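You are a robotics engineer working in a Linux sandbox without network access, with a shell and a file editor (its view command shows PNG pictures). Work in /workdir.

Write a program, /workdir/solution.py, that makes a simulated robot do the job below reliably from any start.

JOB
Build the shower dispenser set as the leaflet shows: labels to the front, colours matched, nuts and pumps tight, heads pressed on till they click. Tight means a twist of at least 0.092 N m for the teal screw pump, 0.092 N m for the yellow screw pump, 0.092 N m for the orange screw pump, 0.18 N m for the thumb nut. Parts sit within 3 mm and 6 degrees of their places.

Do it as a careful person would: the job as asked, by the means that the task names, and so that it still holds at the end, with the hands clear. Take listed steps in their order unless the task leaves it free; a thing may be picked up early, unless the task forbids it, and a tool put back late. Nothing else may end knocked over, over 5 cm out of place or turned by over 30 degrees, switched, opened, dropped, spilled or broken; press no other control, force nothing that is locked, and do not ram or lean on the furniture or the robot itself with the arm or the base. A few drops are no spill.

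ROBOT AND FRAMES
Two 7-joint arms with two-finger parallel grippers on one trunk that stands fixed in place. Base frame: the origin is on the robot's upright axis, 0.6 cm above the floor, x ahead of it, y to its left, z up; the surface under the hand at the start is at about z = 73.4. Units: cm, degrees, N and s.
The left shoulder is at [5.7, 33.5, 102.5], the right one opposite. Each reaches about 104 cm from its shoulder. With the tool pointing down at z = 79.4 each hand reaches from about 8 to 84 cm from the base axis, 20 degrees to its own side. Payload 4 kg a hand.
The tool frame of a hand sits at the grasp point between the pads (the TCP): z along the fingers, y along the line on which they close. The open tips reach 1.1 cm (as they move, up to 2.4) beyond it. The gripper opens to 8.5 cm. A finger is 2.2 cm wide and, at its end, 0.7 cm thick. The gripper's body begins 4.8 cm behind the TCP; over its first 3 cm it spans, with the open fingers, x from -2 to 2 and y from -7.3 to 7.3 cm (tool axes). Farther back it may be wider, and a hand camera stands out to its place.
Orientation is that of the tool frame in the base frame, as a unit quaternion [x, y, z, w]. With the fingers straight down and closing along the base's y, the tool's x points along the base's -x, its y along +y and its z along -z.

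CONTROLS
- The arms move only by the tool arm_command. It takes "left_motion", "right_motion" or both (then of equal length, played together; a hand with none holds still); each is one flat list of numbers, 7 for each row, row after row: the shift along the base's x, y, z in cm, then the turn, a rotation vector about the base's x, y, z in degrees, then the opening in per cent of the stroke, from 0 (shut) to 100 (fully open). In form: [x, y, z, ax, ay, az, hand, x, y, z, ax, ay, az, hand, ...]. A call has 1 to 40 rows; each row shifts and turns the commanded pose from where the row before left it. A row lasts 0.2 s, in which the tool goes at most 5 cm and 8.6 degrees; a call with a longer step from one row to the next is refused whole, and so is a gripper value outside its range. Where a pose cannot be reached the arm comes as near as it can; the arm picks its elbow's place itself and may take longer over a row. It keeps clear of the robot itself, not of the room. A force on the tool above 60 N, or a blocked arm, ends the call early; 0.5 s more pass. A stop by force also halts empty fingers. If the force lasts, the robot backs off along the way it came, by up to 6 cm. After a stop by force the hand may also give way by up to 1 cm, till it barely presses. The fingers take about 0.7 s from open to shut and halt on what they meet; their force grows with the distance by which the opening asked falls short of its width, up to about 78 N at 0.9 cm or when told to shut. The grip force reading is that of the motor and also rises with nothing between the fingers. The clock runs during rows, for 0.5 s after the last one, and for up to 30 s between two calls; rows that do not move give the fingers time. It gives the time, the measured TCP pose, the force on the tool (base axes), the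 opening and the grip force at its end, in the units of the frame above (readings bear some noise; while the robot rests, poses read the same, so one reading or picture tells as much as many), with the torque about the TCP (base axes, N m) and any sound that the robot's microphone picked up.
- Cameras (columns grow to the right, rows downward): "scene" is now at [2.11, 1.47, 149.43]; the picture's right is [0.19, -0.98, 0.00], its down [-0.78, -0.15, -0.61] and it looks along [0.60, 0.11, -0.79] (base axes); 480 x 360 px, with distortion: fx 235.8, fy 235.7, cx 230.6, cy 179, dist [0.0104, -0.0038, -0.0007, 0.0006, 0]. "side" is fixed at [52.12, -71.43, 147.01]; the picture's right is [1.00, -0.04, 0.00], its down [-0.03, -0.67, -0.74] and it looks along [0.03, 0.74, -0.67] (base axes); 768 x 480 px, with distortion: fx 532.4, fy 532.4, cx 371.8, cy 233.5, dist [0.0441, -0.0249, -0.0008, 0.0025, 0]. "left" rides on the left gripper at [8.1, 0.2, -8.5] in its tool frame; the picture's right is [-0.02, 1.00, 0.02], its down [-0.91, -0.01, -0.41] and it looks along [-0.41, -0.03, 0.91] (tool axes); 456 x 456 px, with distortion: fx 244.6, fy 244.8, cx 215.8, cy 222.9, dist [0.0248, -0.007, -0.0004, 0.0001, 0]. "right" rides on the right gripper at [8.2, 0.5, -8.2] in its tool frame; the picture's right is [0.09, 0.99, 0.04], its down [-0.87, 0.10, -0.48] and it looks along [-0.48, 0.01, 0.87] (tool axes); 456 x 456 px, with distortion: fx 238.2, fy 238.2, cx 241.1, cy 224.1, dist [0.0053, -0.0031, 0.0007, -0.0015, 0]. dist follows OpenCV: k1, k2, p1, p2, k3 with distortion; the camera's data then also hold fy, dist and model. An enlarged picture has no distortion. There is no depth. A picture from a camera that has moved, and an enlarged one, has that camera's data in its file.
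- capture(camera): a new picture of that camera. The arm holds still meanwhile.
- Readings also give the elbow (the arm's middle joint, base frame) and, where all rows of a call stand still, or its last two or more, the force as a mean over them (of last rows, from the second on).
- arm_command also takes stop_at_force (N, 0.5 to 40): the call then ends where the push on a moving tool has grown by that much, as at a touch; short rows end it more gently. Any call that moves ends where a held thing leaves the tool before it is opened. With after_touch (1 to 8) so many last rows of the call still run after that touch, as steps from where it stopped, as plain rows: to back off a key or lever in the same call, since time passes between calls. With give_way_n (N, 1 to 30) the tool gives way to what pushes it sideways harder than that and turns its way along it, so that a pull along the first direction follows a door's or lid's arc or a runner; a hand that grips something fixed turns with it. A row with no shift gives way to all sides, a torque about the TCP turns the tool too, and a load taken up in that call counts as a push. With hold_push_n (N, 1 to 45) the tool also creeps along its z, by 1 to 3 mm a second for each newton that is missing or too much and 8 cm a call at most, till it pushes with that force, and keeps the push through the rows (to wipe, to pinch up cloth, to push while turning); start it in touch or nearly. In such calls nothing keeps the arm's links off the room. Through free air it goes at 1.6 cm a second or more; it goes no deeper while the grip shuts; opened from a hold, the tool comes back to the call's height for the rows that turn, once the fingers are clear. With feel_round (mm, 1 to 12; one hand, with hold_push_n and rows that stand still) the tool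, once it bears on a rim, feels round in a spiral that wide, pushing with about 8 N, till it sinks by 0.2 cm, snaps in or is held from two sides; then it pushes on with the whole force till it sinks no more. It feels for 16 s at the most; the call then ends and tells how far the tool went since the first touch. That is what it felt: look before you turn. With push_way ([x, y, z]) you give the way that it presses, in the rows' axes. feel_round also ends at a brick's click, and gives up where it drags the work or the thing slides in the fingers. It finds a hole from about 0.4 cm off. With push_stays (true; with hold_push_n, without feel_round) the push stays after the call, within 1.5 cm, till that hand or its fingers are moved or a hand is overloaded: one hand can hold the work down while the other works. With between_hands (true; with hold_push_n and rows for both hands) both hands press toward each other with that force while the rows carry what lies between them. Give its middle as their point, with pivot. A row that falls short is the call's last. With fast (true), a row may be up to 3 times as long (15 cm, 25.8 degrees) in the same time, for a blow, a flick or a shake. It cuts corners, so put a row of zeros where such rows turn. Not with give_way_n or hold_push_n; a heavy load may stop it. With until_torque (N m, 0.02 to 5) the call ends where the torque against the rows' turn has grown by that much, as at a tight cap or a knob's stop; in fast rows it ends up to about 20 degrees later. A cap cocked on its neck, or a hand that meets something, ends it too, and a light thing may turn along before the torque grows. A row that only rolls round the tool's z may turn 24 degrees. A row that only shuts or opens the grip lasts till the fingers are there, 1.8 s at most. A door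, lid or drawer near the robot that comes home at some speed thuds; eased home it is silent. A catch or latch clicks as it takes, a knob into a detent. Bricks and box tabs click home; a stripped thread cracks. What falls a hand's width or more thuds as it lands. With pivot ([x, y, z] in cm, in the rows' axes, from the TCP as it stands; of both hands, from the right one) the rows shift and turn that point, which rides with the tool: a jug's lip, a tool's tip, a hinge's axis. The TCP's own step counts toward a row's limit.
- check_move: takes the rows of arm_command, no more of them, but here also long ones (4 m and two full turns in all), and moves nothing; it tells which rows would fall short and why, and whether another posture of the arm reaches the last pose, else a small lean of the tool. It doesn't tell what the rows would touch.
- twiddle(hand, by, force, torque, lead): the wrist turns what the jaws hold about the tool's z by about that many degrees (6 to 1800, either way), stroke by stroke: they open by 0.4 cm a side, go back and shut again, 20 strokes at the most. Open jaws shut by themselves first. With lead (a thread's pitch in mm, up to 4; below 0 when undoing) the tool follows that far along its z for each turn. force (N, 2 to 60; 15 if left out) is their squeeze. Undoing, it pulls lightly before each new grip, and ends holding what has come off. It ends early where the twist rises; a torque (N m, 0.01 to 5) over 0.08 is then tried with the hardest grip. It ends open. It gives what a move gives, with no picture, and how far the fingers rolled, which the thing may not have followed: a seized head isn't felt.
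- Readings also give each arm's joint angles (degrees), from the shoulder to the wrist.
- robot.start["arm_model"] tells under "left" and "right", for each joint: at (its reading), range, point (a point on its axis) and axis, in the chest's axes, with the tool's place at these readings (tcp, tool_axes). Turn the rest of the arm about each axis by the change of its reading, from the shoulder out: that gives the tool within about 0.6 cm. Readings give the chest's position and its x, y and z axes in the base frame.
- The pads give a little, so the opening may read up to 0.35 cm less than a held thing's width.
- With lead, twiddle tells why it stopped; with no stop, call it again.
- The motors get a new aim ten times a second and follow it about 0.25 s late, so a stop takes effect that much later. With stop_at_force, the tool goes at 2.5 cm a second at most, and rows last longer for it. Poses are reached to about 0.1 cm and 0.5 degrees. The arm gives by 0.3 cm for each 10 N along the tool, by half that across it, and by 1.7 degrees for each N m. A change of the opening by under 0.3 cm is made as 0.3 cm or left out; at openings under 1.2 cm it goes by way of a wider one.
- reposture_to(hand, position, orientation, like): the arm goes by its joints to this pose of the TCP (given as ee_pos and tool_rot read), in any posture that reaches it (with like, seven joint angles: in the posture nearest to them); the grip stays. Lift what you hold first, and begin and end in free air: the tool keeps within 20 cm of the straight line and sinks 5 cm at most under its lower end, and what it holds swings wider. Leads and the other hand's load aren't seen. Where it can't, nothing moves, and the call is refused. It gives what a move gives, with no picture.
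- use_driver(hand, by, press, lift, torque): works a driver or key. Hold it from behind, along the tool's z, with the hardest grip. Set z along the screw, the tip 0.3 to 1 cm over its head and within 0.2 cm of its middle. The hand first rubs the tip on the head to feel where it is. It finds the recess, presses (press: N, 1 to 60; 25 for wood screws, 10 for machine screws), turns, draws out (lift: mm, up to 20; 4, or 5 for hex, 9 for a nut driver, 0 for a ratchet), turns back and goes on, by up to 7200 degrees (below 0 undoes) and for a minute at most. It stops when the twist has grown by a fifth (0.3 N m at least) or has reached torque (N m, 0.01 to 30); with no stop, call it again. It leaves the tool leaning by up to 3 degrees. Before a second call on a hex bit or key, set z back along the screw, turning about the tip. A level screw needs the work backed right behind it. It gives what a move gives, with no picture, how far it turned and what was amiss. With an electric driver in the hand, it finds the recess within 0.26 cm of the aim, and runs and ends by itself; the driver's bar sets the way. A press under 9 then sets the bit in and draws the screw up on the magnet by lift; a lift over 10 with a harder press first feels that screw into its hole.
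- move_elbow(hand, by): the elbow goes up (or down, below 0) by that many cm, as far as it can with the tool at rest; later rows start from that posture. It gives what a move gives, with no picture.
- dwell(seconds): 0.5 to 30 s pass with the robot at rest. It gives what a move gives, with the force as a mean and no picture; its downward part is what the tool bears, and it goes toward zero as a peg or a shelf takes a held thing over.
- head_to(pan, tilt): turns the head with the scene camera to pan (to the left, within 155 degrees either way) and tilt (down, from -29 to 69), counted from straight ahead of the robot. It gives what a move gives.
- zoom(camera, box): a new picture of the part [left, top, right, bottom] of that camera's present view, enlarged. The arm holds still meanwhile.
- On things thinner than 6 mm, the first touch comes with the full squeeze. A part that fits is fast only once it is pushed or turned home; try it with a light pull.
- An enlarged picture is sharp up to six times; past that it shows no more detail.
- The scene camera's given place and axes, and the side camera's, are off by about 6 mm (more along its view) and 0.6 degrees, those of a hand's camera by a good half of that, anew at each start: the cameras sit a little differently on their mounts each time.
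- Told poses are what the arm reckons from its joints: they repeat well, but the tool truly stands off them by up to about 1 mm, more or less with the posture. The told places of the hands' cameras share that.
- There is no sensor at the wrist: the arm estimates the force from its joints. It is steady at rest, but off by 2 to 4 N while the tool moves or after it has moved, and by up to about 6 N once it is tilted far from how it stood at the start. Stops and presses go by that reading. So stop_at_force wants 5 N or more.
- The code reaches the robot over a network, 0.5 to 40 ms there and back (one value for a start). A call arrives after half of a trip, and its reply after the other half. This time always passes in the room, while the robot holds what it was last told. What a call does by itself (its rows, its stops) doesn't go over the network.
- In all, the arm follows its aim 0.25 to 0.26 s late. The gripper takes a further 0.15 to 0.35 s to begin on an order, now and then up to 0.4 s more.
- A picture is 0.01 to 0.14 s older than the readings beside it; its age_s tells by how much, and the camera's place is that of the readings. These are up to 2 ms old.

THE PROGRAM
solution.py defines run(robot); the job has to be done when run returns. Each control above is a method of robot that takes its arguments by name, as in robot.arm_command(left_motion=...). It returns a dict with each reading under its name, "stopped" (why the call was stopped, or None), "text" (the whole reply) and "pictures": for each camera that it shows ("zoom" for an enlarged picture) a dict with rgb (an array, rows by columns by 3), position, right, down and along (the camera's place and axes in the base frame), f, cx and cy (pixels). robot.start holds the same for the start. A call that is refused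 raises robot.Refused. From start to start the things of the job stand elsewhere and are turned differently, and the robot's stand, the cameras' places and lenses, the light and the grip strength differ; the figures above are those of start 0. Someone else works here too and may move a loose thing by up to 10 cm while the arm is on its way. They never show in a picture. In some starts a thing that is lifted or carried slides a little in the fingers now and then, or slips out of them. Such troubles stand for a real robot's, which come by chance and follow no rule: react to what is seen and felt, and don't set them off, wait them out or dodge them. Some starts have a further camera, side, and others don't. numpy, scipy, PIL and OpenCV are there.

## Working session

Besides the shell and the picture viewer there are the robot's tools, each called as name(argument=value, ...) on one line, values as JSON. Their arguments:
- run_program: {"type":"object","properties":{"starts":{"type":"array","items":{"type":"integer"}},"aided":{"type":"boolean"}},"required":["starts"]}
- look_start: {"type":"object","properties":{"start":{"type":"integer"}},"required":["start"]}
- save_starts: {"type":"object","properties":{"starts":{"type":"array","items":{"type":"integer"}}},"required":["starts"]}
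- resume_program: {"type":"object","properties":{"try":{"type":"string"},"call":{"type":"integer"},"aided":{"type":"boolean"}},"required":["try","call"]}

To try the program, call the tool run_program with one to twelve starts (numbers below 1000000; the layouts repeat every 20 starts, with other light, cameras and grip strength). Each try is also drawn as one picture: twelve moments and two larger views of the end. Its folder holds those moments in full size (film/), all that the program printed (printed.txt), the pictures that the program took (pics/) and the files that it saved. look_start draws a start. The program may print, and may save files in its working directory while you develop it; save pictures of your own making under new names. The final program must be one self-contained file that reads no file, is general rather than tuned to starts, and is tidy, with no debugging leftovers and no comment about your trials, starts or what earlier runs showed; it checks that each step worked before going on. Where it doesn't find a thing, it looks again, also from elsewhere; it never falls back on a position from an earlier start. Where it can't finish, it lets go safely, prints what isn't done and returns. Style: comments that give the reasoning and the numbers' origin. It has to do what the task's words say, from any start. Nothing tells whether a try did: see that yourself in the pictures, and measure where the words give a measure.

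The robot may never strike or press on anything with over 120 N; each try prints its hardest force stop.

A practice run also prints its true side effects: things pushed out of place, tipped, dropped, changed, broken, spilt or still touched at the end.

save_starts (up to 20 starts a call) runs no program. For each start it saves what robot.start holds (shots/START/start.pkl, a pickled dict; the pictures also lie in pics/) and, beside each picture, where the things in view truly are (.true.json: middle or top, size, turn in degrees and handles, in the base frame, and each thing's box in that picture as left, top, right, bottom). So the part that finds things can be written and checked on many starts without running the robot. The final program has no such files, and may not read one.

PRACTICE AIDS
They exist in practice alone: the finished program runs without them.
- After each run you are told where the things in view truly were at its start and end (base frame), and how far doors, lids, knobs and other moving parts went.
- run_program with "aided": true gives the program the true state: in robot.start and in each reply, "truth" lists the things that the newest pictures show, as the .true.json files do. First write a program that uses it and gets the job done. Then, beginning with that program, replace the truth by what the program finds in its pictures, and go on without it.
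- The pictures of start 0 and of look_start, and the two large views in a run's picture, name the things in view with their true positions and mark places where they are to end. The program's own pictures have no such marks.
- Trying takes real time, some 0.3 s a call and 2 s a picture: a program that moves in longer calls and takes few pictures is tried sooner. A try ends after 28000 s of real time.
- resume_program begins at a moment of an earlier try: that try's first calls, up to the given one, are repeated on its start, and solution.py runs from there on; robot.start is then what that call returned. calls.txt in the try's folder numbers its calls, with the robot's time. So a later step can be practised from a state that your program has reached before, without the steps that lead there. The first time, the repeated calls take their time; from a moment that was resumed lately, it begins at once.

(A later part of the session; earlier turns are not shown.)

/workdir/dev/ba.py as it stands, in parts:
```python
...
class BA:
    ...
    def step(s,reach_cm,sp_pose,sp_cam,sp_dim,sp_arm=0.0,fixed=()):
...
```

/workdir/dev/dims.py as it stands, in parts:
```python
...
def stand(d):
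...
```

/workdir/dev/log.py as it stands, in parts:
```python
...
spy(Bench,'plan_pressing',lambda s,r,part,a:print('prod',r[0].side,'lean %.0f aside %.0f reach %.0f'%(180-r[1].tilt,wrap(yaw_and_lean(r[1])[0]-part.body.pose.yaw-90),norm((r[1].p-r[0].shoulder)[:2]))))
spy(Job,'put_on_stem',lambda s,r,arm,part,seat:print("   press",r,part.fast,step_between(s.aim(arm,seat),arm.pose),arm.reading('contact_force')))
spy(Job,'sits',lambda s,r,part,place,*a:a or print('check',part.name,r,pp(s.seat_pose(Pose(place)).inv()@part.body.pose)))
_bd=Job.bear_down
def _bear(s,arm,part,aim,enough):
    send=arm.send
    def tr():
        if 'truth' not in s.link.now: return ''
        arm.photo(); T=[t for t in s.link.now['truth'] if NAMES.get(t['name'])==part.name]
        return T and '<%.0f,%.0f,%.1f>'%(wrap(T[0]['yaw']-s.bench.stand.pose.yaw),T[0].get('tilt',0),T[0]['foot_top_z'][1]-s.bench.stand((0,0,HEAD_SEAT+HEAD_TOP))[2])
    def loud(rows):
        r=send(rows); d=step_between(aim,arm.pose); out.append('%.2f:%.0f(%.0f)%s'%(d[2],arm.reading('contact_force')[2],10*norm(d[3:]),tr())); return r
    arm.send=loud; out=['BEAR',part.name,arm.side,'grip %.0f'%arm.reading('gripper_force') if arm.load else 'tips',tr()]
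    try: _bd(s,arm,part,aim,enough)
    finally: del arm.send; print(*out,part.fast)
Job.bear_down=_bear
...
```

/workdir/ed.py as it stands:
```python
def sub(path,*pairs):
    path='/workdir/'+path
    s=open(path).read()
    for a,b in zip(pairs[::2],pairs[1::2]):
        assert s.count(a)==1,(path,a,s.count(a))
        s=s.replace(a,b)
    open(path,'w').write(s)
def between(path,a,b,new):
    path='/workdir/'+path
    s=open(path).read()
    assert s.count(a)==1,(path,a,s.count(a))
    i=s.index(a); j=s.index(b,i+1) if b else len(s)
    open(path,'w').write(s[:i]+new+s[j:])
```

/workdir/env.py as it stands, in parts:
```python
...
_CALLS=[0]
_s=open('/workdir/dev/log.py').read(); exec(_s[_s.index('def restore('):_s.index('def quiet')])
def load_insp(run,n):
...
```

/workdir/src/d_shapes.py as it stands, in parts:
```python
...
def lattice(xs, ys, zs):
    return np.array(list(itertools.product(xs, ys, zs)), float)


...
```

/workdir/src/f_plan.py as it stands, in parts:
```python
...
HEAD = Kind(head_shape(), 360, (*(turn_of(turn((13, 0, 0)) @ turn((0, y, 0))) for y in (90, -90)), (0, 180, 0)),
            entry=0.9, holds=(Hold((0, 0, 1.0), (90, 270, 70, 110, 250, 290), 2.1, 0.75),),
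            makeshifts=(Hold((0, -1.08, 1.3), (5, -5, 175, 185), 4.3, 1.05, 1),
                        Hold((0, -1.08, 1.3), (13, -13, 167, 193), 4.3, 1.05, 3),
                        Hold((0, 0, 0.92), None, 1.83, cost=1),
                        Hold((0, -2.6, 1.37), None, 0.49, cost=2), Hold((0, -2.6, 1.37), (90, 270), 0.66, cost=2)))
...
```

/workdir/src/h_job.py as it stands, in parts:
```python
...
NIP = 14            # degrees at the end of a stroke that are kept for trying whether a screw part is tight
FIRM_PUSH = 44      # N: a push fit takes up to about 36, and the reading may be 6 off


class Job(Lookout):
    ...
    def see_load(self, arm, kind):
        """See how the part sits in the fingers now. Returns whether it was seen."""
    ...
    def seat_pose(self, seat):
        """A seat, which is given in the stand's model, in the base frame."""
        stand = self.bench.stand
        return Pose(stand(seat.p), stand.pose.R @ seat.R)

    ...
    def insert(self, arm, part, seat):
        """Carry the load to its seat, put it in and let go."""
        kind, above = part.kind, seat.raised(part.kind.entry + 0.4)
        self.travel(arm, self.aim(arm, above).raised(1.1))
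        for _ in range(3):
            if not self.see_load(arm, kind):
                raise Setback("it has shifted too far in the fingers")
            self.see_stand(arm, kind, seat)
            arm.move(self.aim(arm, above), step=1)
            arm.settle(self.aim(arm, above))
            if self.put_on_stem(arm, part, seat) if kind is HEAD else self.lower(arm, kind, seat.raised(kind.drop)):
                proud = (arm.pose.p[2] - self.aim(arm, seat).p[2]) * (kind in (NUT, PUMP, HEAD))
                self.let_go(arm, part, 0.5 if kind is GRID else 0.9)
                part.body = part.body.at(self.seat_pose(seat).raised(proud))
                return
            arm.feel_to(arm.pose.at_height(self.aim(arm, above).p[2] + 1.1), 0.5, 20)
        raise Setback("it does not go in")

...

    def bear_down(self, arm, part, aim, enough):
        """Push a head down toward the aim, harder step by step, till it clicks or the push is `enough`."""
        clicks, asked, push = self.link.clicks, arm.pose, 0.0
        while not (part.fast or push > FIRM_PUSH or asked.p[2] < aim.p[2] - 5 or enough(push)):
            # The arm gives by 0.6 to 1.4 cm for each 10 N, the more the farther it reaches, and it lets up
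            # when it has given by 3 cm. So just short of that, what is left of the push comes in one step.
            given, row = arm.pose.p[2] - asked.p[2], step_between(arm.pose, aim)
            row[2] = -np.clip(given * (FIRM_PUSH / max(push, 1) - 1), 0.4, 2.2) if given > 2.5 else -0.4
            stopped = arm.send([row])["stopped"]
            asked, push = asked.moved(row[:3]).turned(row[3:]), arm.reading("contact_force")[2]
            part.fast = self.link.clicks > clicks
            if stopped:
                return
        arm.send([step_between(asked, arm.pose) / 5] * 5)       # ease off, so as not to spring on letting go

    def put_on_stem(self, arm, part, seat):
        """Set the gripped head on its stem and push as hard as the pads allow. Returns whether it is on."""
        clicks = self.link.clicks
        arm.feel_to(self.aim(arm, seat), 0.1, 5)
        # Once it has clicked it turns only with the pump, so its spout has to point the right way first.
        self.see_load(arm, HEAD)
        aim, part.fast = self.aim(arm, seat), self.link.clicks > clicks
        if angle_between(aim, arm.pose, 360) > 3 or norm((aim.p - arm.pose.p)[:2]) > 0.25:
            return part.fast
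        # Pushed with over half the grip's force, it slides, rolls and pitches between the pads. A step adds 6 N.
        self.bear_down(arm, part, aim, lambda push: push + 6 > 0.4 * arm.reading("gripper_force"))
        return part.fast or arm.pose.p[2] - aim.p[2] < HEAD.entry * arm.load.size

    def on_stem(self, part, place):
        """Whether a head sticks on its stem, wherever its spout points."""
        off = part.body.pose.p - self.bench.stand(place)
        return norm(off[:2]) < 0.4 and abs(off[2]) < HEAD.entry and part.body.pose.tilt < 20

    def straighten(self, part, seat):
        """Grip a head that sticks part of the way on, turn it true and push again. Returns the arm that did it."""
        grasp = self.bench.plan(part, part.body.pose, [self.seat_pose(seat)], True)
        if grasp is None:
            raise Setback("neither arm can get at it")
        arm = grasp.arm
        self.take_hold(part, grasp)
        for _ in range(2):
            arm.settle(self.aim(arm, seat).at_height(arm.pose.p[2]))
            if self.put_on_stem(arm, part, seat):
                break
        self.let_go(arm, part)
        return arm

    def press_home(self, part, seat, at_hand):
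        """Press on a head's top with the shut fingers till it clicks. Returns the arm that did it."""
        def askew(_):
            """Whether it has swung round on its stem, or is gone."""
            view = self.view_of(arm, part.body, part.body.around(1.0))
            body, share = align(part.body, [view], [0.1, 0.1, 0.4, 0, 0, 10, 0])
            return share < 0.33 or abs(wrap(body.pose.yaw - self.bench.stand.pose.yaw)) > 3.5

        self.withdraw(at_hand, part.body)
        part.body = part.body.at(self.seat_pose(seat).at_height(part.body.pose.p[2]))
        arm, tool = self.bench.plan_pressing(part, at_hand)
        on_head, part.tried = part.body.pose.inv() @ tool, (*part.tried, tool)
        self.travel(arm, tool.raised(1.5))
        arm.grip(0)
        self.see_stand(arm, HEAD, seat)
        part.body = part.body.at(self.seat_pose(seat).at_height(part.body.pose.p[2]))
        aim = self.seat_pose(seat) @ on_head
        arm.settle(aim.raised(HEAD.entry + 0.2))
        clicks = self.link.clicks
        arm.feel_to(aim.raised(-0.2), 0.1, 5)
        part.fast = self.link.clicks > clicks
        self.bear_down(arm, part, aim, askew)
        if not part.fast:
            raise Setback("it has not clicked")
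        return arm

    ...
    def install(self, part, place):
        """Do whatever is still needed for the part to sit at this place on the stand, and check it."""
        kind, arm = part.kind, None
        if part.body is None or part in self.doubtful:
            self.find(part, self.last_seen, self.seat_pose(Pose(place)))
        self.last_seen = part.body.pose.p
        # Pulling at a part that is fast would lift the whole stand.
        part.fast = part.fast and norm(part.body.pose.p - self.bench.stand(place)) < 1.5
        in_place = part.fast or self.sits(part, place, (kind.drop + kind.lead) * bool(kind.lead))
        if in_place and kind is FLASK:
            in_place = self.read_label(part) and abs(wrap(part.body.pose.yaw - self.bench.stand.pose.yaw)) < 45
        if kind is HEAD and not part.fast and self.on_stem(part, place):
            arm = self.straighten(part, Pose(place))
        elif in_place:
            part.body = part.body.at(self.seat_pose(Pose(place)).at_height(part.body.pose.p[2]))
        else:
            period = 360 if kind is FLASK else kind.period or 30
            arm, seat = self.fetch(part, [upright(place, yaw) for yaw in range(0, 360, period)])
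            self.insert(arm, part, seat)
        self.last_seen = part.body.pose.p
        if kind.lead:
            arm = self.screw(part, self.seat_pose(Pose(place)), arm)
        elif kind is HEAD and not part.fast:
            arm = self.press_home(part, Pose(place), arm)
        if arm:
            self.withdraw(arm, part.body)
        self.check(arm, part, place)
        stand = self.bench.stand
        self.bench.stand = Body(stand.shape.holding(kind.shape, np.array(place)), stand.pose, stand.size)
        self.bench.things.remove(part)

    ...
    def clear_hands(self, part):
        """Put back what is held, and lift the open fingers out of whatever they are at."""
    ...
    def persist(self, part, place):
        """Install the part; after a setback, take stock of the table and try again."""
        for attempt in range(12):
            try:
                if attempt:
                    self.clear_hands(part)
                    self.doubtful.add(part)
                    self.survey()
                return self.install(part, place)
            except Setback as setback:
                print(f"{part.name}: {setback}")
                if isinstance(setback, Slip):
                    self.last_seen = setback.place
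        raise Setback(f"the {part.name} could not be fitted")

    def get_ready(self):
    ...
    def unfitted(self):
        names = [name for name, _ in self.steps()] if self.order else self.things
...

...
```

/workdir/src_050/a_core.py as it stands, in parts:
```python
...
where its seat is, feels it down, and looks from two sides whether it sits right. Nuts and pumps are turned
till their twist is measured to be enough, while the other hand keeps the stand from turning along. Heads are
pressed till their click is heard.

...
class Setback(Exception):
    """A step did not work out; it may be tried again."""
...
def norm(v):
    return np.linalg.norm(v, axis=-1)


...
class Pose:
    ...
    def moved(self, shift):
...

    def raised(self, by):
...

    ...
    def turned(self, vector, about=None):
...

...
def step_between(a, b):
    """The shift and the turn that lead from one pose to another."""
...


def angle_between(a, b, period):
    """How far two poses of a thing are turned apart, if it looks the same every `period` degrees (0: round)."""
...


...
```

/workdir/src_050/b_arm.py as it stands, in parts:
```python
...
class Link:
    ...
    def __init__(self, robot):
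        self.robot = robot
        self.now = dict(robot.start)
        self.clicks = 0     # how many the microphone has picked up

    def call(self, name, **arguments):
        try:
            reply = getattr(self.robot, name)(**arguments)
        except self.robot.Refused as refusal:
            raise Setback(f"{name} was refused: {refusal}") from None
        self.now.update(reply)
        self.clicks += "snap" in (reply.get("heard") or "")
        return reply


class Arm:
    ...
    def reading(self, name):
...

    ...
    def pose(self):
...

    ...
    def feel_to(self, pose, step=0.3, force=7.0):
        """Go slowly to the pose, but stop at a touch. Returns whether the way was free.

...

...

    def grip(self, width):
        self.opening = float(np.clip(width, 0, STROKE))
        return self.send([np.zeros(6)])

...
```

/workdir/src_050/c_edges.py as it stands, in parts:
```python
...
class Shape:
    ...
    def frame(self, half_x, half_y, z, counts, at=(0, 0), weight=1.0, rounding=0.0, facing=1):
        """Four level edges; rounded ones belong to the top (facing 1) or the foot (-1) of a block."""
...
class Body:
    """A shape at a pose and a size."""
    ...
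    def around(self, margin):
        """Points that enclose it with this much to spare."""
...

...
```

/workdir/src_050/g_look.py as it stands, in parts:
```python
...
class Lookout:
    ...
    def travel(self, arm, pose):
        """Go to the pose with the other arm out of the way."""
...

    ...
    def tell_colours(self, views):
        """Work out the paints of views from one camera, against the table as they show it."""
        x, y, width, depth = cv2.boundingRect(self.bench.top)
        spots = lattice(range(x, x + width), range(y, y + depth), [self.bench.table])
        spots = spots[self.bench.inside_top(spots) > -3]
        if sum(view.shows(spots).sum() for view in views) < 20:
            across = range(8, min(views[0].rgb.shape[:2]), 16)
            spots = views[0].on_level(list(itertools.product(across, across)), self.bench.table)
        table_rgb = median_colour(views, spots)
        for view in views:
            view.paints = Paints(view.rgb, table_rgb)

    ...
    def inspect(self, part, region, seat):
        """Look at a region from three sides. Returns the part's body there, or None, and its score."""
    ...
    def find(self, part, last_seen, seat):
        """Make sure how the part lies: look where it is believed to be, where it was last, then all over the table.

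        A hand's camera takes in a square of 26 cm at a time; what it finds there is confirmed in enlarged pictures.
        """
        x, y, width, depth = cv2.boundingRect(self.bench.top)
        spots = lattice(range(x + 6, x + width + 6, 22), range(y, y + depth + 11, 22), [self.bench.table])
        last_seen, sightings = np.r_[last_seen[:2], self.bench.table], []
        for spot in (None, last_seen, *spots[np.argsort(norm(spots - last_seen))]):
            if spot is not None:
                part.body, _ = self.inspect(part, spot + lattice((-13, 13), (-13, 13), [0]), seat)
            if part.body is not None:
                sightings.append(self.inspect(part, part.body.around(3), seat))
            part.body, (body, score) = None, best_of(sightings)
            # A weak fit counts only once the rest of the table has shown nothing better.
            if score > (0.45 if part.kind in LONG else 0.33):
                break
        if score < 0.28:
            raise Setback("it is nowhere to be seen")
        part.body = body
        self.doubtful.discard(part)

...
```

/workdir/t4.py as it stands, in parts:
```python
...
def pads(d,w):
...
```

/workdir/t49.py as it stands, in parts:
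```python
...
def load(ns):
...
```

```bash
cd /workdir && cat ed.py && cat src/f_plan.py
```

```text
def sub(path,*pairs):
    path='/workdir/'+path
    s=open(path).read()
    for a,b in zip(pairs[::2],pairs[1::2]):
        assert s.count(a)==1,(path,a,s.count(a))
        s=s.replace(a,b)
    open(path,'w').write(s)
def between(path,a,b,new):
    path='/workdir/'+path
    s=open(path).read()
    assert s.count(a)==1,(path,a,s.count(a))
    i=s.index(a); j=s.index(b,i+1) if b else len(s)
    open(path,'w').write(s[:i]+new+s[j:])


# ---------------------------------------------------------------- the parts and the bench

@dataclasses.dataclass
class Hold:
    """A way to grip a part, from any side round the line on which the fingers close."""
    point: tuple            # between the pads
    yaws: tuple             # of the tool; at 0 the fingers close along the part's y. None: they close along its z
    width: float
    depth: float = 0.6      # how far the finger tips go past the point, coming from the part's top
    cost: float = 0.0       # costs rank the plans; 1 is about as bad as leaning the tool by 20 degrees


@dataclasses.dataclass(eq=False)
class Kind:
    """How a kind of thing lies about, and is taken and put in; lengths are in its own frame."""
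    shape: Shape
    period: float           # degrees after which its outline is the same again; 0 if it is round
    lies: tuple = ()        # rotation vectors: the ways in which it can rest, other than upright
    perch: float = 0.0      # how high over the table its lowest point is, as it is laid out
    holds: tuple = ()
    makeshifts: tuple = ()  # further holds, only good for moving it about the table
    entry: float = 0.0      # how far it travels down after it first meets its seat
    lift: float = 2.0       # how far it has to go straight up when it is taken
    drop: float = 0.0       # how far above its seat it is let go
    lead: float = 0.0       # of its thread, which begins `drop` above the seat
    tight: float = 0.0      # the twist that the job asks for, N m

    def lift_at(self, pose):
        return 2.0 if upset(pose) else self.lift


ENDWISE, ANY_WAY = (0, 180), range(0, 360, 15)
# A flat part that lies on its face is raised on end, a little past upright, and tips onto its feet from there.
FLIPS = ((0, 80, 0), (0, -80, 0), (0, 180, 0))

STAND = Kind(stand_shape(), 360)
RACK = Kind(rack_shape(), 180)
REST = Kind(rest_shape(), 180)
LEAFLET = Kind(leaflet_shape(), 360)
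CARTON = Kind(carton_shape(), 360, ((0, 90, 0), (0, -90, 0), (-90, 0, 0)))
# The holds and entries follow from the shapes above.
# No finger fits between the dish and the pockets, so the dish is held by its front wall.
DISH = Kind(dish_shape(), 180, FLIPS, entry=0.4,
            holds=(*(Hold((0, y, 0.95), ENDWISE, 0.29, 0.43) for y in (-1.985, 1.985)),
                   *(Hold((x, 0, 0.7), ENDWISE, 4.24, 0.5, 2) for x in (-7, 7))))
# The grid ends nearly flush in the dish, whose walls guide it over the last few millimetres.
GRID = Kind(grid_shape(), 180, FLIPS, entry=1.0, drop=0.5,
            holds=tuple(Hold((x, 0, 1.05), ENDWISE, 3.44, 0.33, abs(x) / 2) for x in (0, -6.7, 6.7)))
# A flask is held by its body or, where its faces are turned awkwardly for the arm, by its neck.
FLASK = Kind(flask_shape(), 90, ((90, 0, 0), (180, 0, 0)), entry=2.6, lift=3.0,
             holds=(Hold((0, 0, 7.3), (0, 90, 180, 270), 4.4, 1.3), Hold((0, 0, 10.0), ANY_WAY, 2.33, 0.85, 1.5)),
             makeshifts=(Hold((0, 0, 3.5), (0, 90, 180, 270), 4.4, cost=2),))
# The bar is held where the finger tips can pass between two flasks.
BAR = Kind(bar_shape(), 180, perch=REST_TOP, entry=1.9,
           holds=tuple(Hold((x, 0, 0.25), ENDWISE, 3.84, 0.5) for x in (-PITCH / 2, PITCH / 2)),
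           makeshifts=tuple(Hold((x, 0, 0.25), ENDWISE, 3.84, 0.5, 2) for x in (-9, 0, 9)))
# The studs have an M6 thread, the flasks' necks one of 3 mm pitch.
NUT = Kind(nut_shape(), 0, ((90, 0, 0),), entry=1.05, drop=0.6, lead=0.1, tight=0.18,
           holds=(Hold((0, 0, 0.7), ANY_WAY, 2.38, 0.5),), makeshifts=(Hold((0, 0, 0.58), None, 1.16, cost=1),))
# A fallen pump rests on its collar and on the end of its tube, 8 degrees off the level.
PUMP = Kind(pump_shape(), 0, ((82, 0, 0),), RACK_TOP - TUBE, entry=TUBE + 1.3, lift=TUBE + 1.0, drop=0.75, lead=0.3,
            tight=0.092, holds=(Hold((0, 0, 0.9), ANY_WAY, 2.86, 0.65),),
            makeshifts=(Hold((0, 0, 2.9), ANY_WAY, 0.78, cost=2), Hold((0, 0, -1.3), ANY_WAY, 1.1, cost=2),
                        *(Hold((0, 0, z), ANY_WAY, 0.44, cost=-z) for z in (-4, -7))))
# A fallen head rests on the tip of its spout, which dips by 13 degrees; to be righted it is gripped from back to tip.
HEAD = Kind(head_shape(), 360, (*(turn_of(turn((13, 0, 0)) @ turn((0, y, 0))) for y in (90, -90)), (0, 180, 0)),
            entry=0.9, holds=(Hold((0, 0, 1.0), (90, 270, 70, 110, 250, 290), 2.1, 0.75),),
            makeshifts=(Hold((0, -1.08, 1.3), (5, -5, 175, 185), 4.3, 1.05, 1),
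                        Hold((0, -1.08, 1.3), (13, -13, 167, 193), 4.3, 1.05, 3),
                        Hold((0, 0, 0.92), None, 1.83, cost=1),
                        Hold((0, -2.6, 1.37), None, 0.49, cost=2), Hold((0, -2.6, 1.37), (90, 270), 0.66, cost=2)))

HEADROOM = 17.5         # cm over the table: the finished set, the tallest loose thing, is about 15 cm high
TIPS = 2.6              # the most that the finger tips hang below the TCP


@dataclasses.dataclass(eq=False)
class Thing:
    """One thing on the table."""
    name: str
    kind: Kind
    paint: str
    body: Body = None       # None while it is in a hand or lost
    fast: bool = False      # whether it has clicked or been screwed on
    tried: tuple = ()       # tool poses at which a hand has gone for it; a further try had better be a different one

    def repeats(self, tools):
        """How often each of these tool poses has been tried, to within 1.5 cm and 25 degrees."""
        return sum((norm(tools.p - tried.p) < 1.5) & (norm(norm(tools.R - tried.R)) < 0.6) for tried in self.tried)


@dataclasses.dataclass
class Grasp:
    """Which arm grips a part at which tool pose, and where it is to take it."""
    arm: Arm
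    tool: Pose
    width: float
    cost: float = 0.0
    goal: Pose = None
    spare: float = 0.0      # how much wider than the part the fingers are opened


@dataclasses.dataclass
class Brace:
    """How an arm keeps the stand from turning."""
    arm: Arm
    way: list               # tool poses: clear of the stand, beside the bar, against it
    cost: float


def upset(pose):
    """0 for a thing that stands upright, 1 on its side, 2 on its head."""
    return int(np.searchsorted([25, 135], pose.tilt))


def pinch_pose(point, yaw, lean, depth, width):
    """The tool pose that has the point between the pads and the lowest finger corner `depth` under it.

    The tool leans about its closing line; a pad's corners have a radius of 0.5 cm, 0.6 cm off its middle.
    """
    axes = tool_pose(point, yaw, -lean * heading(yaw + 90))
    fingers, sine, cosine = axes.R[:, 2], abs(np.sin(np.radians(lean))), np.cos(np.radians(lean))
    if cosine < 0.49:       # from the side or from below: only a fallen thing is taken so
        return axes.moved((0.7 - tip_reach(width)) * fingers)
    beyond = (depth - 0.6 * sine - 0.5 * (1 - cosine)) / cosine
    return axes.moved((beyond - tip_reach(width)) * fingers + 0.6 * fingers * [1, 1, 0])


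def prod_pose(point, yaw, lean):
    """The tool pose that has the lowest part of the shut fingers on the point: their flat end or else a corner."""
    axes = tool_pose(point + 0.5 * UP, yaw, lean * heading(yaw + 90))
    return axes @ Pose([0.6 * np.sign(lean), 0, 0.5 - tip_reach(0)])


def lowest_tip(tool, width):
    across, closing, along = np.moveaxis(abs(tool.R[..., 2, :]), -1, 0)
    return tool.p[..., 2] - (tip_reach(width) - 0.5) * along - 0.6 * across - 0.5 - (width / 2 + 0.7) * closing


@functools.cache
def holds_of(kind, size, makeshifts):
    """All ways to grip a part: tool poses in its frame, widths and costs."""
    ways = [(Pose(size * np.array(hold.point), turn((0 if hold.yaws else 90, 0, 0)))
             @ pinch_pose((0, 0, 0), yaw, lean, size * hold.depth, size * hold.width), size * hold.width, hold.cost)
            for hold in kind.holds + kind.makeshifts * makeshifts for yaw in hold.yaws or ENDWISE
            for lean in np.arange(-180, 180, 7.5)]
    tools, widths, costs = zip(*ways)
    return stacked(tools), np.array(widths), np.array(costs)


def arm_balls(arm, tool, width):
    """Balls (rows of centre and radius) that cover the forearm and the hand, but for its finger tips.

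    The forearm is 12 cm thick. It is taken as twice that at the elbow, whose place the arm picks itself.
    """
    hand = hand_balls(round(width, 1))
    hand = hand[hand[:, 3] > 0.5]
    forearm = arm.shoulder + arm.wrist(tool) - np.outer(np.linspace(0, arm.lower, 6), arm.forearm(tool))
    return np.column_stack([np.vstack([tool(hand[:, :3]), forearm]), np.r_[hand[:, 3], np.linspace(6.5, 12.5, 6)]])


def gap_between(balls, others):
    return (cdist(balls[:, :3], others[:, :3]) - balls[:, 3:] - others[:, 3]).min()


def longest_run(flags):
    """The indices of the longest unbroken run of true flags."""
    runs, count = ndimage.label(flags)
    return max((np.flatnonzero(runs == 1 + k) for k in range(count)), key=len, default=[])


def strain(arm, tools, rise, most_askew=0.6):
    """A cost that grows as the tool leans or nears the arm's limits, here or `rise` higher; infinite beyond them."""
    lean, askew = 180 - tools.tilt, abs(tools.R[..., 2, 1])
    slack = np.minimum(arm.slack(tools), arm.slack(tools.raised(rise)))
    cost = (0.5 * (lean > 1) + lean / 20 + 8 * askew + np.maximum(0, 3 - slack) / 6
            + np.maximum(0, abs(arm.roll(tools) - 180) - 110) / 40)
    # Leaning further, the wrist would come down among the things on the table.
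    possible = arm.can_reach(tools) & arm.can_reach(tools.raised(rise)) & (lean < 63) & (askew < most_askew)
    return np.where(possible, cost, np.inf)


def softness(arm, tools):
    """A cost for pressing: reaching out by more than 72 cm, an arm is too soft to push steadily with 36 N."""
    return np.maximum(0, norm((tools.p - arm.shoulder)[..., :2]) - 72) / 2


class Bench:
    """Where everything is believed to be, and what that leaves free for the arms."""

    def __init__(self, arms, things):
        self.arms, self.things = arms, things
        self.table = 74.0       # its height: about as stated, till the stand has been measured
        self.top = None         # an outline within which there surely is table
        self.stand = None       # with the solids of all that has been built into it

    def other(self, arm):
        return self.arms[arm is self.arms[0]]

    def bodies(self, but=None):
        known = [self.stand, *(thing.body for thing in self.things)]
        return [body for body in known if body is not None and body is not but]

    def room(self, points, but=None):
        """The distance from each point to the nearest thing."""
        return np.min([body.distance(points) for body in self.bodies(but)], 0)

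    def feet(self, area, perch, step, but=None):
        """Places in the area where something may rest: this high over the table or, if None, on any level face."""
        spots = lattice(*(np.arange(low, high, step) for low, high in area), [self.table + (perch or 0)])
        places = [spots]
        for body in self.bodies(but) if perch is None else ():
            local = body.local(spots)[:, :2]
            for low, high in body.shape.boxes * bool(body.pose.tilt < 5):
                face = spots[((low[:2] < local) & (local < high[:2])).all(1)] * [1, 1, 0] + body(high)[2] * UP
                places.append(face[body.distance(face + 0.5 * UP) > 0.3])
        return np.vstack(places)

    def in_sight(self, points, eye, but):
        return ~np.any([body.hides(points, eye, 0.3) for body in self.bodies(but)], 0)

    def clearance(self, tools, width, load=None, but=None):
        """For each tool pose, the least gap (5 cm at most) of the hand and its load to the things around."""
        balls = hand_balls(round(width, 1))
        if load is not None:
            edges = load.shape.samples[::8]
            balls = np.vstack([balls, np.column_stack([load(edges[:, :3]), abs(edges[:, 9])])])
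        centres = np.array([tool(balls[:, :3]) for tool in tools])
        radii = np.broadcast_to(balls[:, 3], centres.shape[:2])
        # Only the finger tips and the load may come near the table.
        gaps = np.where(radii > 0.8, centres[..., 2] - radii - self.table, 5.0)
        for body in self.bodies(but):
            corners = body.corners
            near = np.maximum(corners.min(0) - centres, centres - corners.max(0)).max(2) < radii + 5
            if near.any():
                gaps[near] = np.minimum(gaps[near], body.distance(centres[near]) - radii[near])
        return np.minimum(gaps.min(1), 5.0)

    def inside_top(self, points):
        """How far inside the known part of the table each point lies."""
        return np.array([cv2.pointPolygonTest(self.top, point[:2].tolist(), True) for point in points])

    def cruising(self, arm, pose, height=HEADROOM):
        """The pose raised till the fingers and their load are at least this high over the table."""
        hang = TIPS if arm.load is None else max(TIPS, pose.p[2] - pose(arm.load.corners)[:, 2].min())
        return arm.drawn_in(pose.at_height(max(pose.p[2], self.table + height + hang)))

    def ways(self, arm, end):
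        """Lists of poses that take the arm up, across and down to the end pose; low and straight ways first."""
        # A load is carried no higher than it has to be, since a fall from low down does no harm:
        # over the flat parts, over the pockets, over the flasks, or else over everything.
        heights = [4.5, 9.0, 14.3] * (arm.load is not None) + [HEADROOM + extra for extra in (0, 5, 10, 16)]
        bends = ((0.5, 9), (1, 10), (0.01, 11), (0.5, 18))      # at which share of the way, and how far aside
        detours = [(0, np.zeros(3))]
        detours += [(share, by * heading(angle)) for share, by in bends for angle in range(0, 360, 45)]
        for height, (share, aside) in sorted(itertools.product(heights, detours),
                                             key=lambda option: option[0] + 0.4 * norm(option[1][1])):
            way = [self.cruising(arm, arm.pose, height), self.cruising(arm, end, height), end]
            if share:
                across = list(arm.legs(way))[1]
                way.insert(1, across[int(share * (len(across) - 1))].moved(aside))
            yield [b for a, b in zip([arm.pose] + way, way) if norm(step_between(a, b)) > 0.01] or [end]

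    def route(self, arm, end):
        """The first way to the end pose that keeps 2 cm from everything, or else the one nearest to that."""
        best, other = (-np.inf, None), self.other(arm)
        in_the_way = arm_balls(other, other.pose, other.width)
        for way in self.ways(arm, end):
            path = stacked([pose for leg in arm.legs(way, 2.0) for pose in leg])
            room = arm.slack(path).min() + 0.6
            if arm.load is not None:        # if it slips, it is to fall on the table
                inside = self.inside_top(path.p)
                room = min(room, inside.min() + 2 - min(0, inside[0], inside[-1]))
            if room < best[0]:
                continue
            gaps = np.minimum(self.clearance(path, arm.width, arm.load),
                              [gap_between(arm_balls(arm, pose, arm.width), in_the_way) for pose in path])
            # Near its ends, a way can't have much more room than they have.
            near_ends = [gaps[k] - 0.1 - 0.25 * abs(gaps[k]) + norm(path.p - path.p[k]) / 8 for k in (0, -1)]
            room = min(room, (gaps - np.minimum(2.0, np.min(near_ends, 0))).min())
            if room > 0:
                return way
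            if gaps.min() > min(0.1, gaps[0] - 0.1, gaps[-1] - 0.1):
                best = max(best, (room, way), key=lambda option: option[0])
        if best[1] is None:
            raise Setback(f"the {arm.side} arm has no free way")
        return best[1]

    def off_floor(self, tools, widths, body):
        """The tool poses, raised where the tips would scrape what the body lies on. The bar's rest is open."""
        floor = self.table if body.shape is BAR.shape else max(self.table, body.foot)
        return tools.raised(np.maximum(0, floor + 0.12 - lowest_tip(tools, widths)))

    def cramping(self, tool, width, rise, but):
        """A cost for lack of room round a grasp and on the way up from it; infinite if there is none."""
        gaps = self.clearance([tool.raised(by) for by in (0, 1.3, 1.3 + rise / 2, 1.3 + rise)], width, but=but)
        # At the grasp itself the tips are always close over whatever the part rests on.
        return np.inf if gaps.min() < 0.02 else max(0, 1.5 - gaps[1:].min())

    def plan(self, part, pose, goals, seated):
        """The easiest grasp with which one arm can take the part from the pose to one of the goals, or None."""
        kind, body = part.kind, part.body
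        entry, drop = (kind.entry, kind.drop) if seated else (2.0, 0.0)
        holds, widths, costs = holds_of(kind, body.size, not seated)
        tools = self.off_floor(pose @ holds, widths, body.at(pose))
        taking = np.array([strain(arm, tools, kind.lift_at(pose) + 1) for arm in self.arms])
        taking += costs + part.repeats(tools) ** 2
        usable = np.isfinite(taking).any(0)
        tools, widths, taking = tools[usable], widths[usable], taking[:, usable]
        ends = stacked(goals)[None] @ (pose.inv() @ tools)[:, None]
        totals = taking[..., None] + np.array([strain(arm, ends, entry + 1.5) for arm in self.arms])
        if not seated:
            totals += norm(stacked(goals).p - pose.p) / 40
        elif kind is HEAD:
            totals += [softness(arm, ends) for arm in self.arms]

        @functools.cache
        def cramping_to_take(k):
            """The cost, and how much wider than the part the fingers can open: 1 cm a side, or barely enough."""
            balls = hand_balls(round(widths[k], 1))
            gaps = body.at(pose).distance(tools[k](balls[:, :3])) - balls[:, 3]
            if gaps[balls[:, 3] > 0.8].min() < 0.1 or gaps.min() < -0.3:     # the part itself is in the hand's way
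                return np.inf, 0
            return min((2 * self.cramping(tools[k], widths[k] + spare, 7, body) + cost, spare)
                       for spare, cost in ((2.0, 0), (0.7, 4)))

        # Room is slow to work out, so that is done for the easiest grasps first, and only while one can still win.
        best = Grasp(None, None, 0, np.inf)
        for a, k, g in zip(*np.unravel_index(np.argsort(totals, None, "stable")[:3000], totals.shape)):
            if totals[a, k, g] >= best.cost - 0.1:
                break
            cost, spare = cramping_to_take(k)
            cost += totals[a, k, g]
            if cost < best.cost - 0.1:
                cost += self.cramping(ends[k, g].raised(drop), widths[k] + 0.3, entry, body)
                if cost < best.cost:
                    best = Grasp(self.arms[a], tools[k], widths[k], cost, goals[g], spare)
        return best if best.arm else None

    def free_places(self, part, body, level):
        """Poses, upset to this level, in which the part could be set down: at roomy spots nearby, in easy reach."""
        spots = lattice(range(100), range(-60, 80), [self.table + 0.5])
        room = np.minimum(self.inside_top(spots) + 1, self.room(spots, body))

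        def room_at(points):
            return sample(room.reshape(100, -1), points[:, 1::-1] + [60, 0]).min()

        above = Pose(spots + 20 * UP, np.broadcast_to(FINGERS_DOWN, (len(spots), 3, 3)))
        merit = np.minimum(room, 7) + np.clip(np.min([arm.slack(above) for arm in self.arms], 0), -20, 6) / 3
        merit = np.where(room < 2.5, -np.inf, merit - norm(spots - body.pose.p) / 25)
        lies = [lie for lie in map(turn, ((0, 0, 0), *part.kind.lies)) if upset(Pose(R=lie)) == level]
        places = []
        for _ in range(8):
            spot = spots[merit.argmax()]
            merit[norm(spots - spot) < 8] = -np.inf
            for lie, yaw in itertools.product(lies, range(0, 360, 30)):
                there = body.at(Pose(R=turn(yaw * UP) @ lie))
                there = there.at(there.pose.moved(spot - there.corners.mean(0))).put_on(self.table)
                if room_at(there(there.shape.samples[:, :3])) > 1.5:
                    places.append(there.pose)
        if not places:
            raise Setback("there is no room to set it down")
        return places

    def plan_move(self, part, goals, seated):
        """The next move toward one of the goals: straight there or, if that is hard, to a free place first."""
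        best = self.plan(part, part.body.pose, goals, seated)
        level = max(upset(part.body.pose), part.kind is PUMP)       # a pump cannot stand on the table
        if best is None or best.cost > 5 + 6 * level:       # to right a thing, the tool has to lean in any case
            for place in self.free_places(part, part.body, level):
                first = self.plan(part, part.body.pose, [place], False)
                if first and (best is None or first.cost + 3 < best.cost):
                    second = self.plan(part, place, goals, seated)
                    first.cost += 3 + (second.cost if second else np.inf)
                    if first.cost < (best.cost if best else np.inf):
                        best = first
        if best is None:
            raise Setback("neither arm can take it there")
        return best

    def plan_pressing(self, part, at_hand):
        """The arm, and its tool pose, for pressing on a head's top with the spout in its camera's sight."""
        def cost(option):
            arm, tool = option
            return (strain(arm, tool, 2.5) + softness(arm, tool) + 0.4 * (arm is not at_hand) + part.repeats(tool)
                    + self.cramping(tool, 0, 2, head) + 0.2 * tool.R[:, 0] @ head.pose.R[:, 1])

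        head = part.body
        tools = [prod_pose(head((0, 0, HEAD_TOP)), head.pose.yaw + 90 + aside, lean)
                 for aside in range(-120, 121, 20) for lean in range(-30, 31, 6)]
        best = min(itertools.product(self.arms, tools), key=cost)
        if np.isinf(cost(best)):
            raise Setback("neither arm can press on it")
        return best

    def braces(self, arm, part):
        """Ways for the arm to keep the stand from turning with the part: a pad of the open hand at the bar's edge.

        It does not grip, so it can lean both along the bar and across it, out of the other arm's way.
        """
        stand = self.stand
        for x in (-POST_X, -PITCH / 2, PITCH / 2, POST_X):
            lever = x - stand.local(part.body.pose.p)[0]
            if abs(lever) <= 9:     # the two hands would be in each other's way
                continue
            # In this frame, on the bar's middle line, the bar would move along y.
            frame = Pose(stand((x, ROW_Y, BAR_SEAT + BAR_THICK / 2)), stand.pose.R @ turn(180 * (lever > 0) * UP))
            # A pad that leans out by much would lift the bar like a wedge.
            for along, over, yaw in itertools.product(range(-60, 61, 15), (-24, -12, 0, 15, 30, 45), ENDWISE):
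                R = turn((over, 0, 0)) @ turn((0, along, 0)) @ turn(yaw * UP) @ FINGERS_DOWN
                out = turn((over, 0, 0))[:, 1]
                edges = np.array([(0, 1.92, -0.25), (0, 1.92, 0.25), (0, 1.2, 1.41)])       # the bar's two, and a nut's
                pad = stand.size * (edges[1] + ((edges - edges[1]) @ out).max() * out) + 0.12 * out
                tool = frame @ Pose(pad - STROKE / 2 * out - (tip_reach(STROKE) - 0.9) * R[:, 2], R)
                cost = strain(arm, tool, 4, 0.75) - 6 * abs(out[2]) + 6 * part.repeats(tool)
                beside = tool.moved(0.7 * frame.R @ out)
                if np.isfinite(cost) and self.clearance([tool, *map(beside.backed, range(5))], STROKE).min() > 0:
                    yield Brace(arm, [beside.backed(4), beside, tool], cost / 4 + 10 / abs(lever))

    def plan_screwing(self, part, proud, at_hand):
        """For a part that has `proud` cm to go: the grasp that begins a stroke, the stroke's angle, and the brace.

        Long strokes with an upright tool are best, but the turning hand has to keep clear of the bracing arm.
        """
        body, hold = part.body, part.kind.holds[0]
        axis, width, best, least = body(hold.point) - proud * UP, body.size * hold.width, None, np.inf
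        braces = {arm: sorted(self.braces(self.other(arm), part), key=lambda brace: brace.cost) for arm in self.arms}
        rolls = range(310, 49, -10)     # the wrist's whole range, but for a margin
        for lean, arm in itertools.product((0, -4, -8, -12, -17, -23), self.arms):
            behind = bearing(axis - arm.shoulder)
            tools = stacked([pinch_pose(axis, behind + roll, lean, body.size * hold.depth, width) for roll in rolls])
            good = (self.clearance(tools, width + 1.0, but=body) > 0.1) & arm.can_reach(tools.raised(2))
            sweep = [arm_balls(arm, tool, width + 1.0) for tool in tools]
            for brace in braces[arm] * int(good.sum() > 4):
                cost = bool(lean) + abs(lean) / 10 + 0.5 * (arm is not at_hand) + brace.cost
                if cost + 30 / good.sum() >= least:
                    break
                helper = np.vstack([arm_balls(brace.arm, tool, STROKE)
                                    for tool in (brace.way[-1], brace.way[0].raised(4))])
                gaps = np.array([gap_between(balls, helper) for balls in sweep])
                for gap, risk in ((5, 0), (2, 1.5), (0, 5)):
                    free = longest_run(good & (gaps > gap))
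                    if len(free) > 4:
                        first = tools[free[0]]
                        total = cost + risk + 30 / len(free) + max(0, 1 - arm.slack(first))
                        if total < least:
                            best, least = (Grasp(arm, first.raised(proud), width), 10 * (len(free) - 1), brace), total
        if best is None:
            raise Setback("the arms have no room to turn it")
        return best
```

```bash
cd /workdir && cat > /tmp/e1.py <<'EOF'
from ed import *
sub('src/b_arm.py',
'''        self.clicks = 0     # how many the microphone has picked up
''','''        self.clicked = False        # set when the microphone picks up a click
''',
'''self.clicks += "snap" in''','''self.clicked |= "snap" in''',
'''    def grip(self, width):
''','''    def rock(self, point, angle):
        """Rock twice from one finger's side to the other's, about a point of the tool frame."""
        row = step_between(self.pose, self.pose.turned(angle * self.pose.R[:, 0], self.pose(point)))
        self.send([times * row for times in (1, 0, -2, 0, 2, 0, -2, 0, 1)])

    def grip(self, width):
''')
between('src/h_job.py','    def bear_down(','    def on_stem(','''    def bear_down(self, arm, aim, enough):
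        """Push a head down toward the aim, harder step by step, till it clicks or the push is `enough`."""
        asked, push = arm.pose, 0.0
        while not (self.link.clicked or push > FIRM_PUSH or asked.p[2] < aim.p[2] - 5 or enough(push)):
            # The arm gives by 0.6 to 1.4 cm for each 10 N, the more the farther it reaches, and it lets up
            # when it has given by 3 cm. So just short of that, what is left of the push comes in one step.
            given, row = arm.pose.p[2] - asked.p[2], step_between(arm.pose, aim)
            row[2] = -np.clip(given * (FIRM_PUSH / max(push, 1) - 1), 0.3, 2.2) if given > 2.5 else -0.3
            if arm.send([row])["stopped"]:
                return
            asked, push = asked.moved(row[:3]).turned(row[3:]), arm.reading("contact_force")[2]
        arm.send([step_between(asked, arm.pose) / 5] * 5)       # ease off, so as not to spring on letting go

    def put_on_stem(self, arm, seat):
        """Work the gripped head onto its stem, as far as the pads' hold allows. Returns whether it is on."""
        def enough(push):
            """Pushed with over half the grip's force, the head slides and pitches between the pads.

            But it has to go on far enough to stick, which takes up to 16 N if it is rocked. A step adds up to 5 N.
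            """
            loose = arm.pose.p[2] - aim.p[2] > HEAD_STICKS
            if loose and push > 7:
                arm.rock(arm.load.pose.p, 2)
            return push > max(0.4 * arm.reading("gripper_force") - 5, 16 * loose)

        arm.feel_to(self.aim(arm, seat), 0.1, 5)
        # Once it has clicked it turns only with the pump, so its spout has to point the right way first.
        self.see_load(arm, HEAD)
        aim = self.aim(arm, seat)
        if angle_between(aim, arm.pose, 360) > 3 or norm((aim.p - arm.pose.p)[:2]) > 0.25:
            return self.link.clicked
        self.bear_down(arm, aim, enough)
        return self.link.clicked or arm.pose.p[2] - aim.p[2] < HEAD.entry * arm.load.size

''')
sub('src/h_job.py',
'''FIRM_PUSH = 44      # N: a push fit takes up to about 36, and the reading may be 6 off
''','''FIRM_PUSH = 44      # N: a push fit takes up to about 36, and the reading may be 6 off
HEAD_STICKS = 0.5   # cm over its seat: with half of its way on the stem behind it, a head stays on by itself
''',
'self.put_on_stem(arm, part, seat) if kind','self.put_on_stem(arm, seat) if kind',
'''            if self.put_on_stem(arm, part, seat):
''','''            if self.put_on_stem(arm, seat):
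''',
'''        clicks = self.link.clicks
        arm.feel_to(aim.raised(-0.2), 0.1, 5)
        part.fast = self.link.clicks > clicks
        self.bear_down(arm, part, aim, askew)
        if not part.fast:
''','''        arm.feel_to(aim.raised(-0.2), 0.1, 5)
        self.bear_down(arm, aim, askew)
        if not self.link.clicked:
''',
'''        self.travel(arm, self.aim(arm, above).raised(1.1))
''','''        self.travel(arm, self.aim(arm, above).raised(1.1))
        self.last_seen = self.seat_pose(seat).p
''',
'''        part.fast = part.fast and norm(part.body.pose.p - self.bench.stand(place)) < 1.5
''','''        part.fast = (part.fast or self.link.clicked) and norm(part.body.pose.p - self.bench.stand(place)) < 1.5
        self.link.clicked = False
''',
'''            self.insert(arm, part, seat)
        self.last_seen = part.body.pose.p
''','''            self.insert(arm, part, seat)
''',
'''elif kind is HEAD and not part.fast:
''','''elif kind is HEAD and not (part.fast or self.link.clicked):
''',
'''        raise Setback(f"the {part.name} could not be fitted")
''','''        if part.kind is not HEAD:       # nothing is built on a head, so the others can be fitted without it
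            raise Setback(f"the {part.name} could not be fitted")
''')
between('src/g_look.py','''        x, y, width, depth = cv2.boundingRect(self.bench.top)
        spots = lattice(range(x + 6''','''            part.body, (body, score) = None''','''        def leads():
            yield part.body
            if norm((last_seen - seat.p)[:2]) < 4:      # a seat may be too high up to show in a look at the table
                yield Body(part.kind.shape, seat, self.bench.stand.size)
            for spot in (last_seen, *spots[np.argsort(norm(spots - last_seen))]):
                yield self.inspect(part, spot + lattice((-13, 13), (-13, 13), [0]), seat)[0]

        x, y, width, depth = cv2.boundingRect(self.bench.top)
        spots = lattice(range(x + 6, x + width + 6, 22), range(y, y + depth + 11, 22), [self.bench.table])
        last_seen, sightings = np.r_[last_seen[:2], self.bench.table], []
        for lead in leads():
            if lead is not None:
                part.body = lead
                sightings.append(self.inspect(part, lead.around(3), seat))
''')
sub('src/a_core.py','''while the other hand keeps the stand from turning along. Heads are
pressed till their click is heard.''','''while the other hand keeps the stand from turning along. Heads are
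pressed till their click is heard: in the grip as far as that holds, and then with the shut fingers on top.''')
sub('dev/log.py',
'''lambda s,r,arm,part,seat:print("   press",r,part.fast,''','''lambda s,r,arm,seat:print("   press",r,s.link.clicked,''',
'''def _bear(s,arm,part,aim,enough):
    send=arm.send
''','''def _bear(s,arm,aim,enough):
    send=arm.send; part=s.unfitted()[0]
''',
"out.append('%.2f:%.0f(%.0f)%s'%(d[2]","out.append('%s%.2f:%.0f(%.0f)%s'%('~'*(len(rows)==9),d[2]",
'''    try: _bd(s,arm,part,aim,enough)
    finally: del arm.send; print(*out,part.fast)''','''    try: _bd(s,arm,aim,enough)
    finally: del arm.send; print(*out,s.link.clicked)''')
EOF
PYTHONPATH=. python /tmp/e1.py && grep -n "clicks" src/*.py dev/log.py dev/common.py dev/aid.py; grep -n -A28 "def find" src/g_look.py; grep -ho "heard[^|]*\|microphone[^|]*\|[A-Za-z ]*snap[^|]*" runs/0[45]*/log.txt | sort | uniq -c | sort -rn | head; ./mk xr
```

```text
src/h_job.py:190:        """Push a head down toward the aim, harder step by step, till it clicks or the push is `enough`."""
src/h_job.py:243:        """Press on a head's top with the shut fingers till it clicks. Returns the arm that did it."""
345:    def find(self, part, last_seen, seat):
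346-        """Make sure how the part lies: look where it is believed to be, where it was last, then all over the table.
347-
348-        A hand's camera takes in a square of 26 cm at a time; what it finds there is confirmed in enlarged pictures.
349-        """
350-        def leads():
351-            yield part.body
352-            if norm((last_seen - seat.p)[:2]) < 4:      # a seat may be too high up to show in a look at the table
353-                yield Body(part.kind.shape, seat, self.bench.stand.size)
354-            for spot in (last_seen, *spots[np.argsort(norm(spots - last_seen))]):
355-                yield self.inspect(part, spot + lattice((-13, 13), (-13, 13), [0]), seat)[0]
356-
357-        x, y, width, depth = cv2.boundingRect(self.bench.top)
358-        spots = lattice(range(x + 6, x + width + 6, 22), range(y, y + depth + 11, 22), [self.bench.table])
359-        last_seen, sightings = np.r_[last_seen[:2], self.bench.table], []
360-        for lead in leads():
361-            if lead is not None:
362-                part.body = lead
363-                sightings.append(self.inspect(part, lead.around(3), seat))
364-            part.body, (body, score) = None, best_of(sightings)
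365-            # A weak fit counts only once the rest of the table has shown nothing better.
366-            if score > (0.45 if part.kind in LONG else 0.33):
367-                break
368-        if score < 0.28:
369-            raise Setback("it is nowhere to be seen")
370-        part.body = body
371-        self.doubtful.discard(part)
372-
373-    def faces_shown(self, flask, eye, shows):
     53 heard: snap
      3 heard: thud
```

```bash
cd /workdir && cat > /tmp/e2.py <<'EOF'
from ed import *
sub('src/h_job.py',
'''        if part.kind is not HEAD:       # nothing is built on a head, so the others can be fitted without it
            raise Setback(f"the {part.name} could not be fitted")
''','''        if part.kind is not HEAD:
            raise Setback(f"the {part.name} could not be fitted")
        self.clear_hands(part)      # nothing is built on a head, so the others can be fitted without it
''')
EOF
PYTHONPATH=. python /tmp/e2.py && ./mk xr && grep -h "== saved.*pump" runs/051_*/log.txt
```

```text
== saved teal_pump call 824 t 1287.7
== saved yellow_pump call 929 t 1458.4
== saved orange_pump call 1060 t 1640.7
== saved teal_pump call 782 t 1302.0
== saved yellow_pump call 921 t 1513.0
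== saved orange_pump call 1058 t 1717.3
```

resume_program(try="051_start237", call=1060, aided=true)

```text
start 237: the program ran to its end; ended at 1878 s after 259 calls; force stops 0; side effects: none; picture: runs/055_start237/film.png
truly, at the start (base frame, cm): dispenser stand middle [61.5, 3.5, 80.9], turned 179.0 degrees; shampoo refill flask middle [40.4, 30.2, 80.6], turned -17.0 degrees; conditioner refill flask middle [64.5, 26.7, 80.6], turned -116.0 degrees; shower gel refill flask middle [40.9, 40.7, 80.6], turned -147.0 degrees; lock bar middle [51.4, 43.6, 76.4], turned -74.0 degrees; drip dish middle [43.2, -4.2, 75.5], turned 98.0 degrees; bamboo drip grid middle [43.1, 19.3, 75.5], turned 158.0 degrees; thumb nut middle [47.9, -20.9, 75.4], turned -98.0 degrees; thumb nut middle [40.4, -24.3, 75.4], turned -65.0 degrees; teal screw pump middle [68.7, -24.3, 82.5], turned -38.0 degrees; yellow screw pump middle [70.7, -11.3, 82.5], turned 38.0 degrees; orange screw pump middle [69.7, -17.8, 82.5], turned 129.0 degrees; teal pump head middle [56.7, -13.6, 75.8], turned -82.0 degrees; yellow pump head middle [56.6, -28.6, 75.8], turned 78.0 degrees; orange pump head middle [57.8, -21.1, 75.8], turned -28.0 degrees; pump rack middle [69.7, -17.8, 80.0], turned -99.0 degrees
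truly, at the end (base frame, cm): dispenser stand middle [61.5, 3.5, 80.9], turned 179.0 degrees; shampoo refill flask middle [68.1, 0.5, 81.6], turned 179.0 degrees; conditioner refill flask middle [61.4, 0.5, 81.6], turned 178.0 degrees; shower gel refill flask middle [54.8, 0.7, 81.6], turned 179.0 degrees; lock bar middle [61.4, 0.6, 85.6], turned 179.0 degrees; drip dish middle [61.4, 6.7, 76.5], turned 179.0 degrees; bamboo drip grid middle [61.4, 6.6, 76.9], turned 179.0 degrees; thumb nut middle [73.2, 0.4, 86.5], turned -86.0 degrees; thumb nut middle [49.7, 0.7, 86.5], turned 6.0 degrees; teal screw pump middle [68.1, 0.5, 83.2], turned 70.0 degrees; yellow screw pump middle [61.4, 0.5, 83.2], turned 116.0 degrees; orange screw pump middle [54.8, 0.7, 83.2], turned -93.0 degrees; teal pump head middle [68.1, 1.7, 89.5], turned 180.0 degrees; yellow pump head middle [61.4, 1.7, 89.5], turned 179.0 degrees; orange pump head middle [54.8, 1.9, 89.5], turned 179.0 degrees; lock bar rest middle [51.6, 43.2, 75.5], turned -96.0 degrees
resume /workdir/runs/051_start237/state_orange_pump.pkl
DONE [] 298s
```

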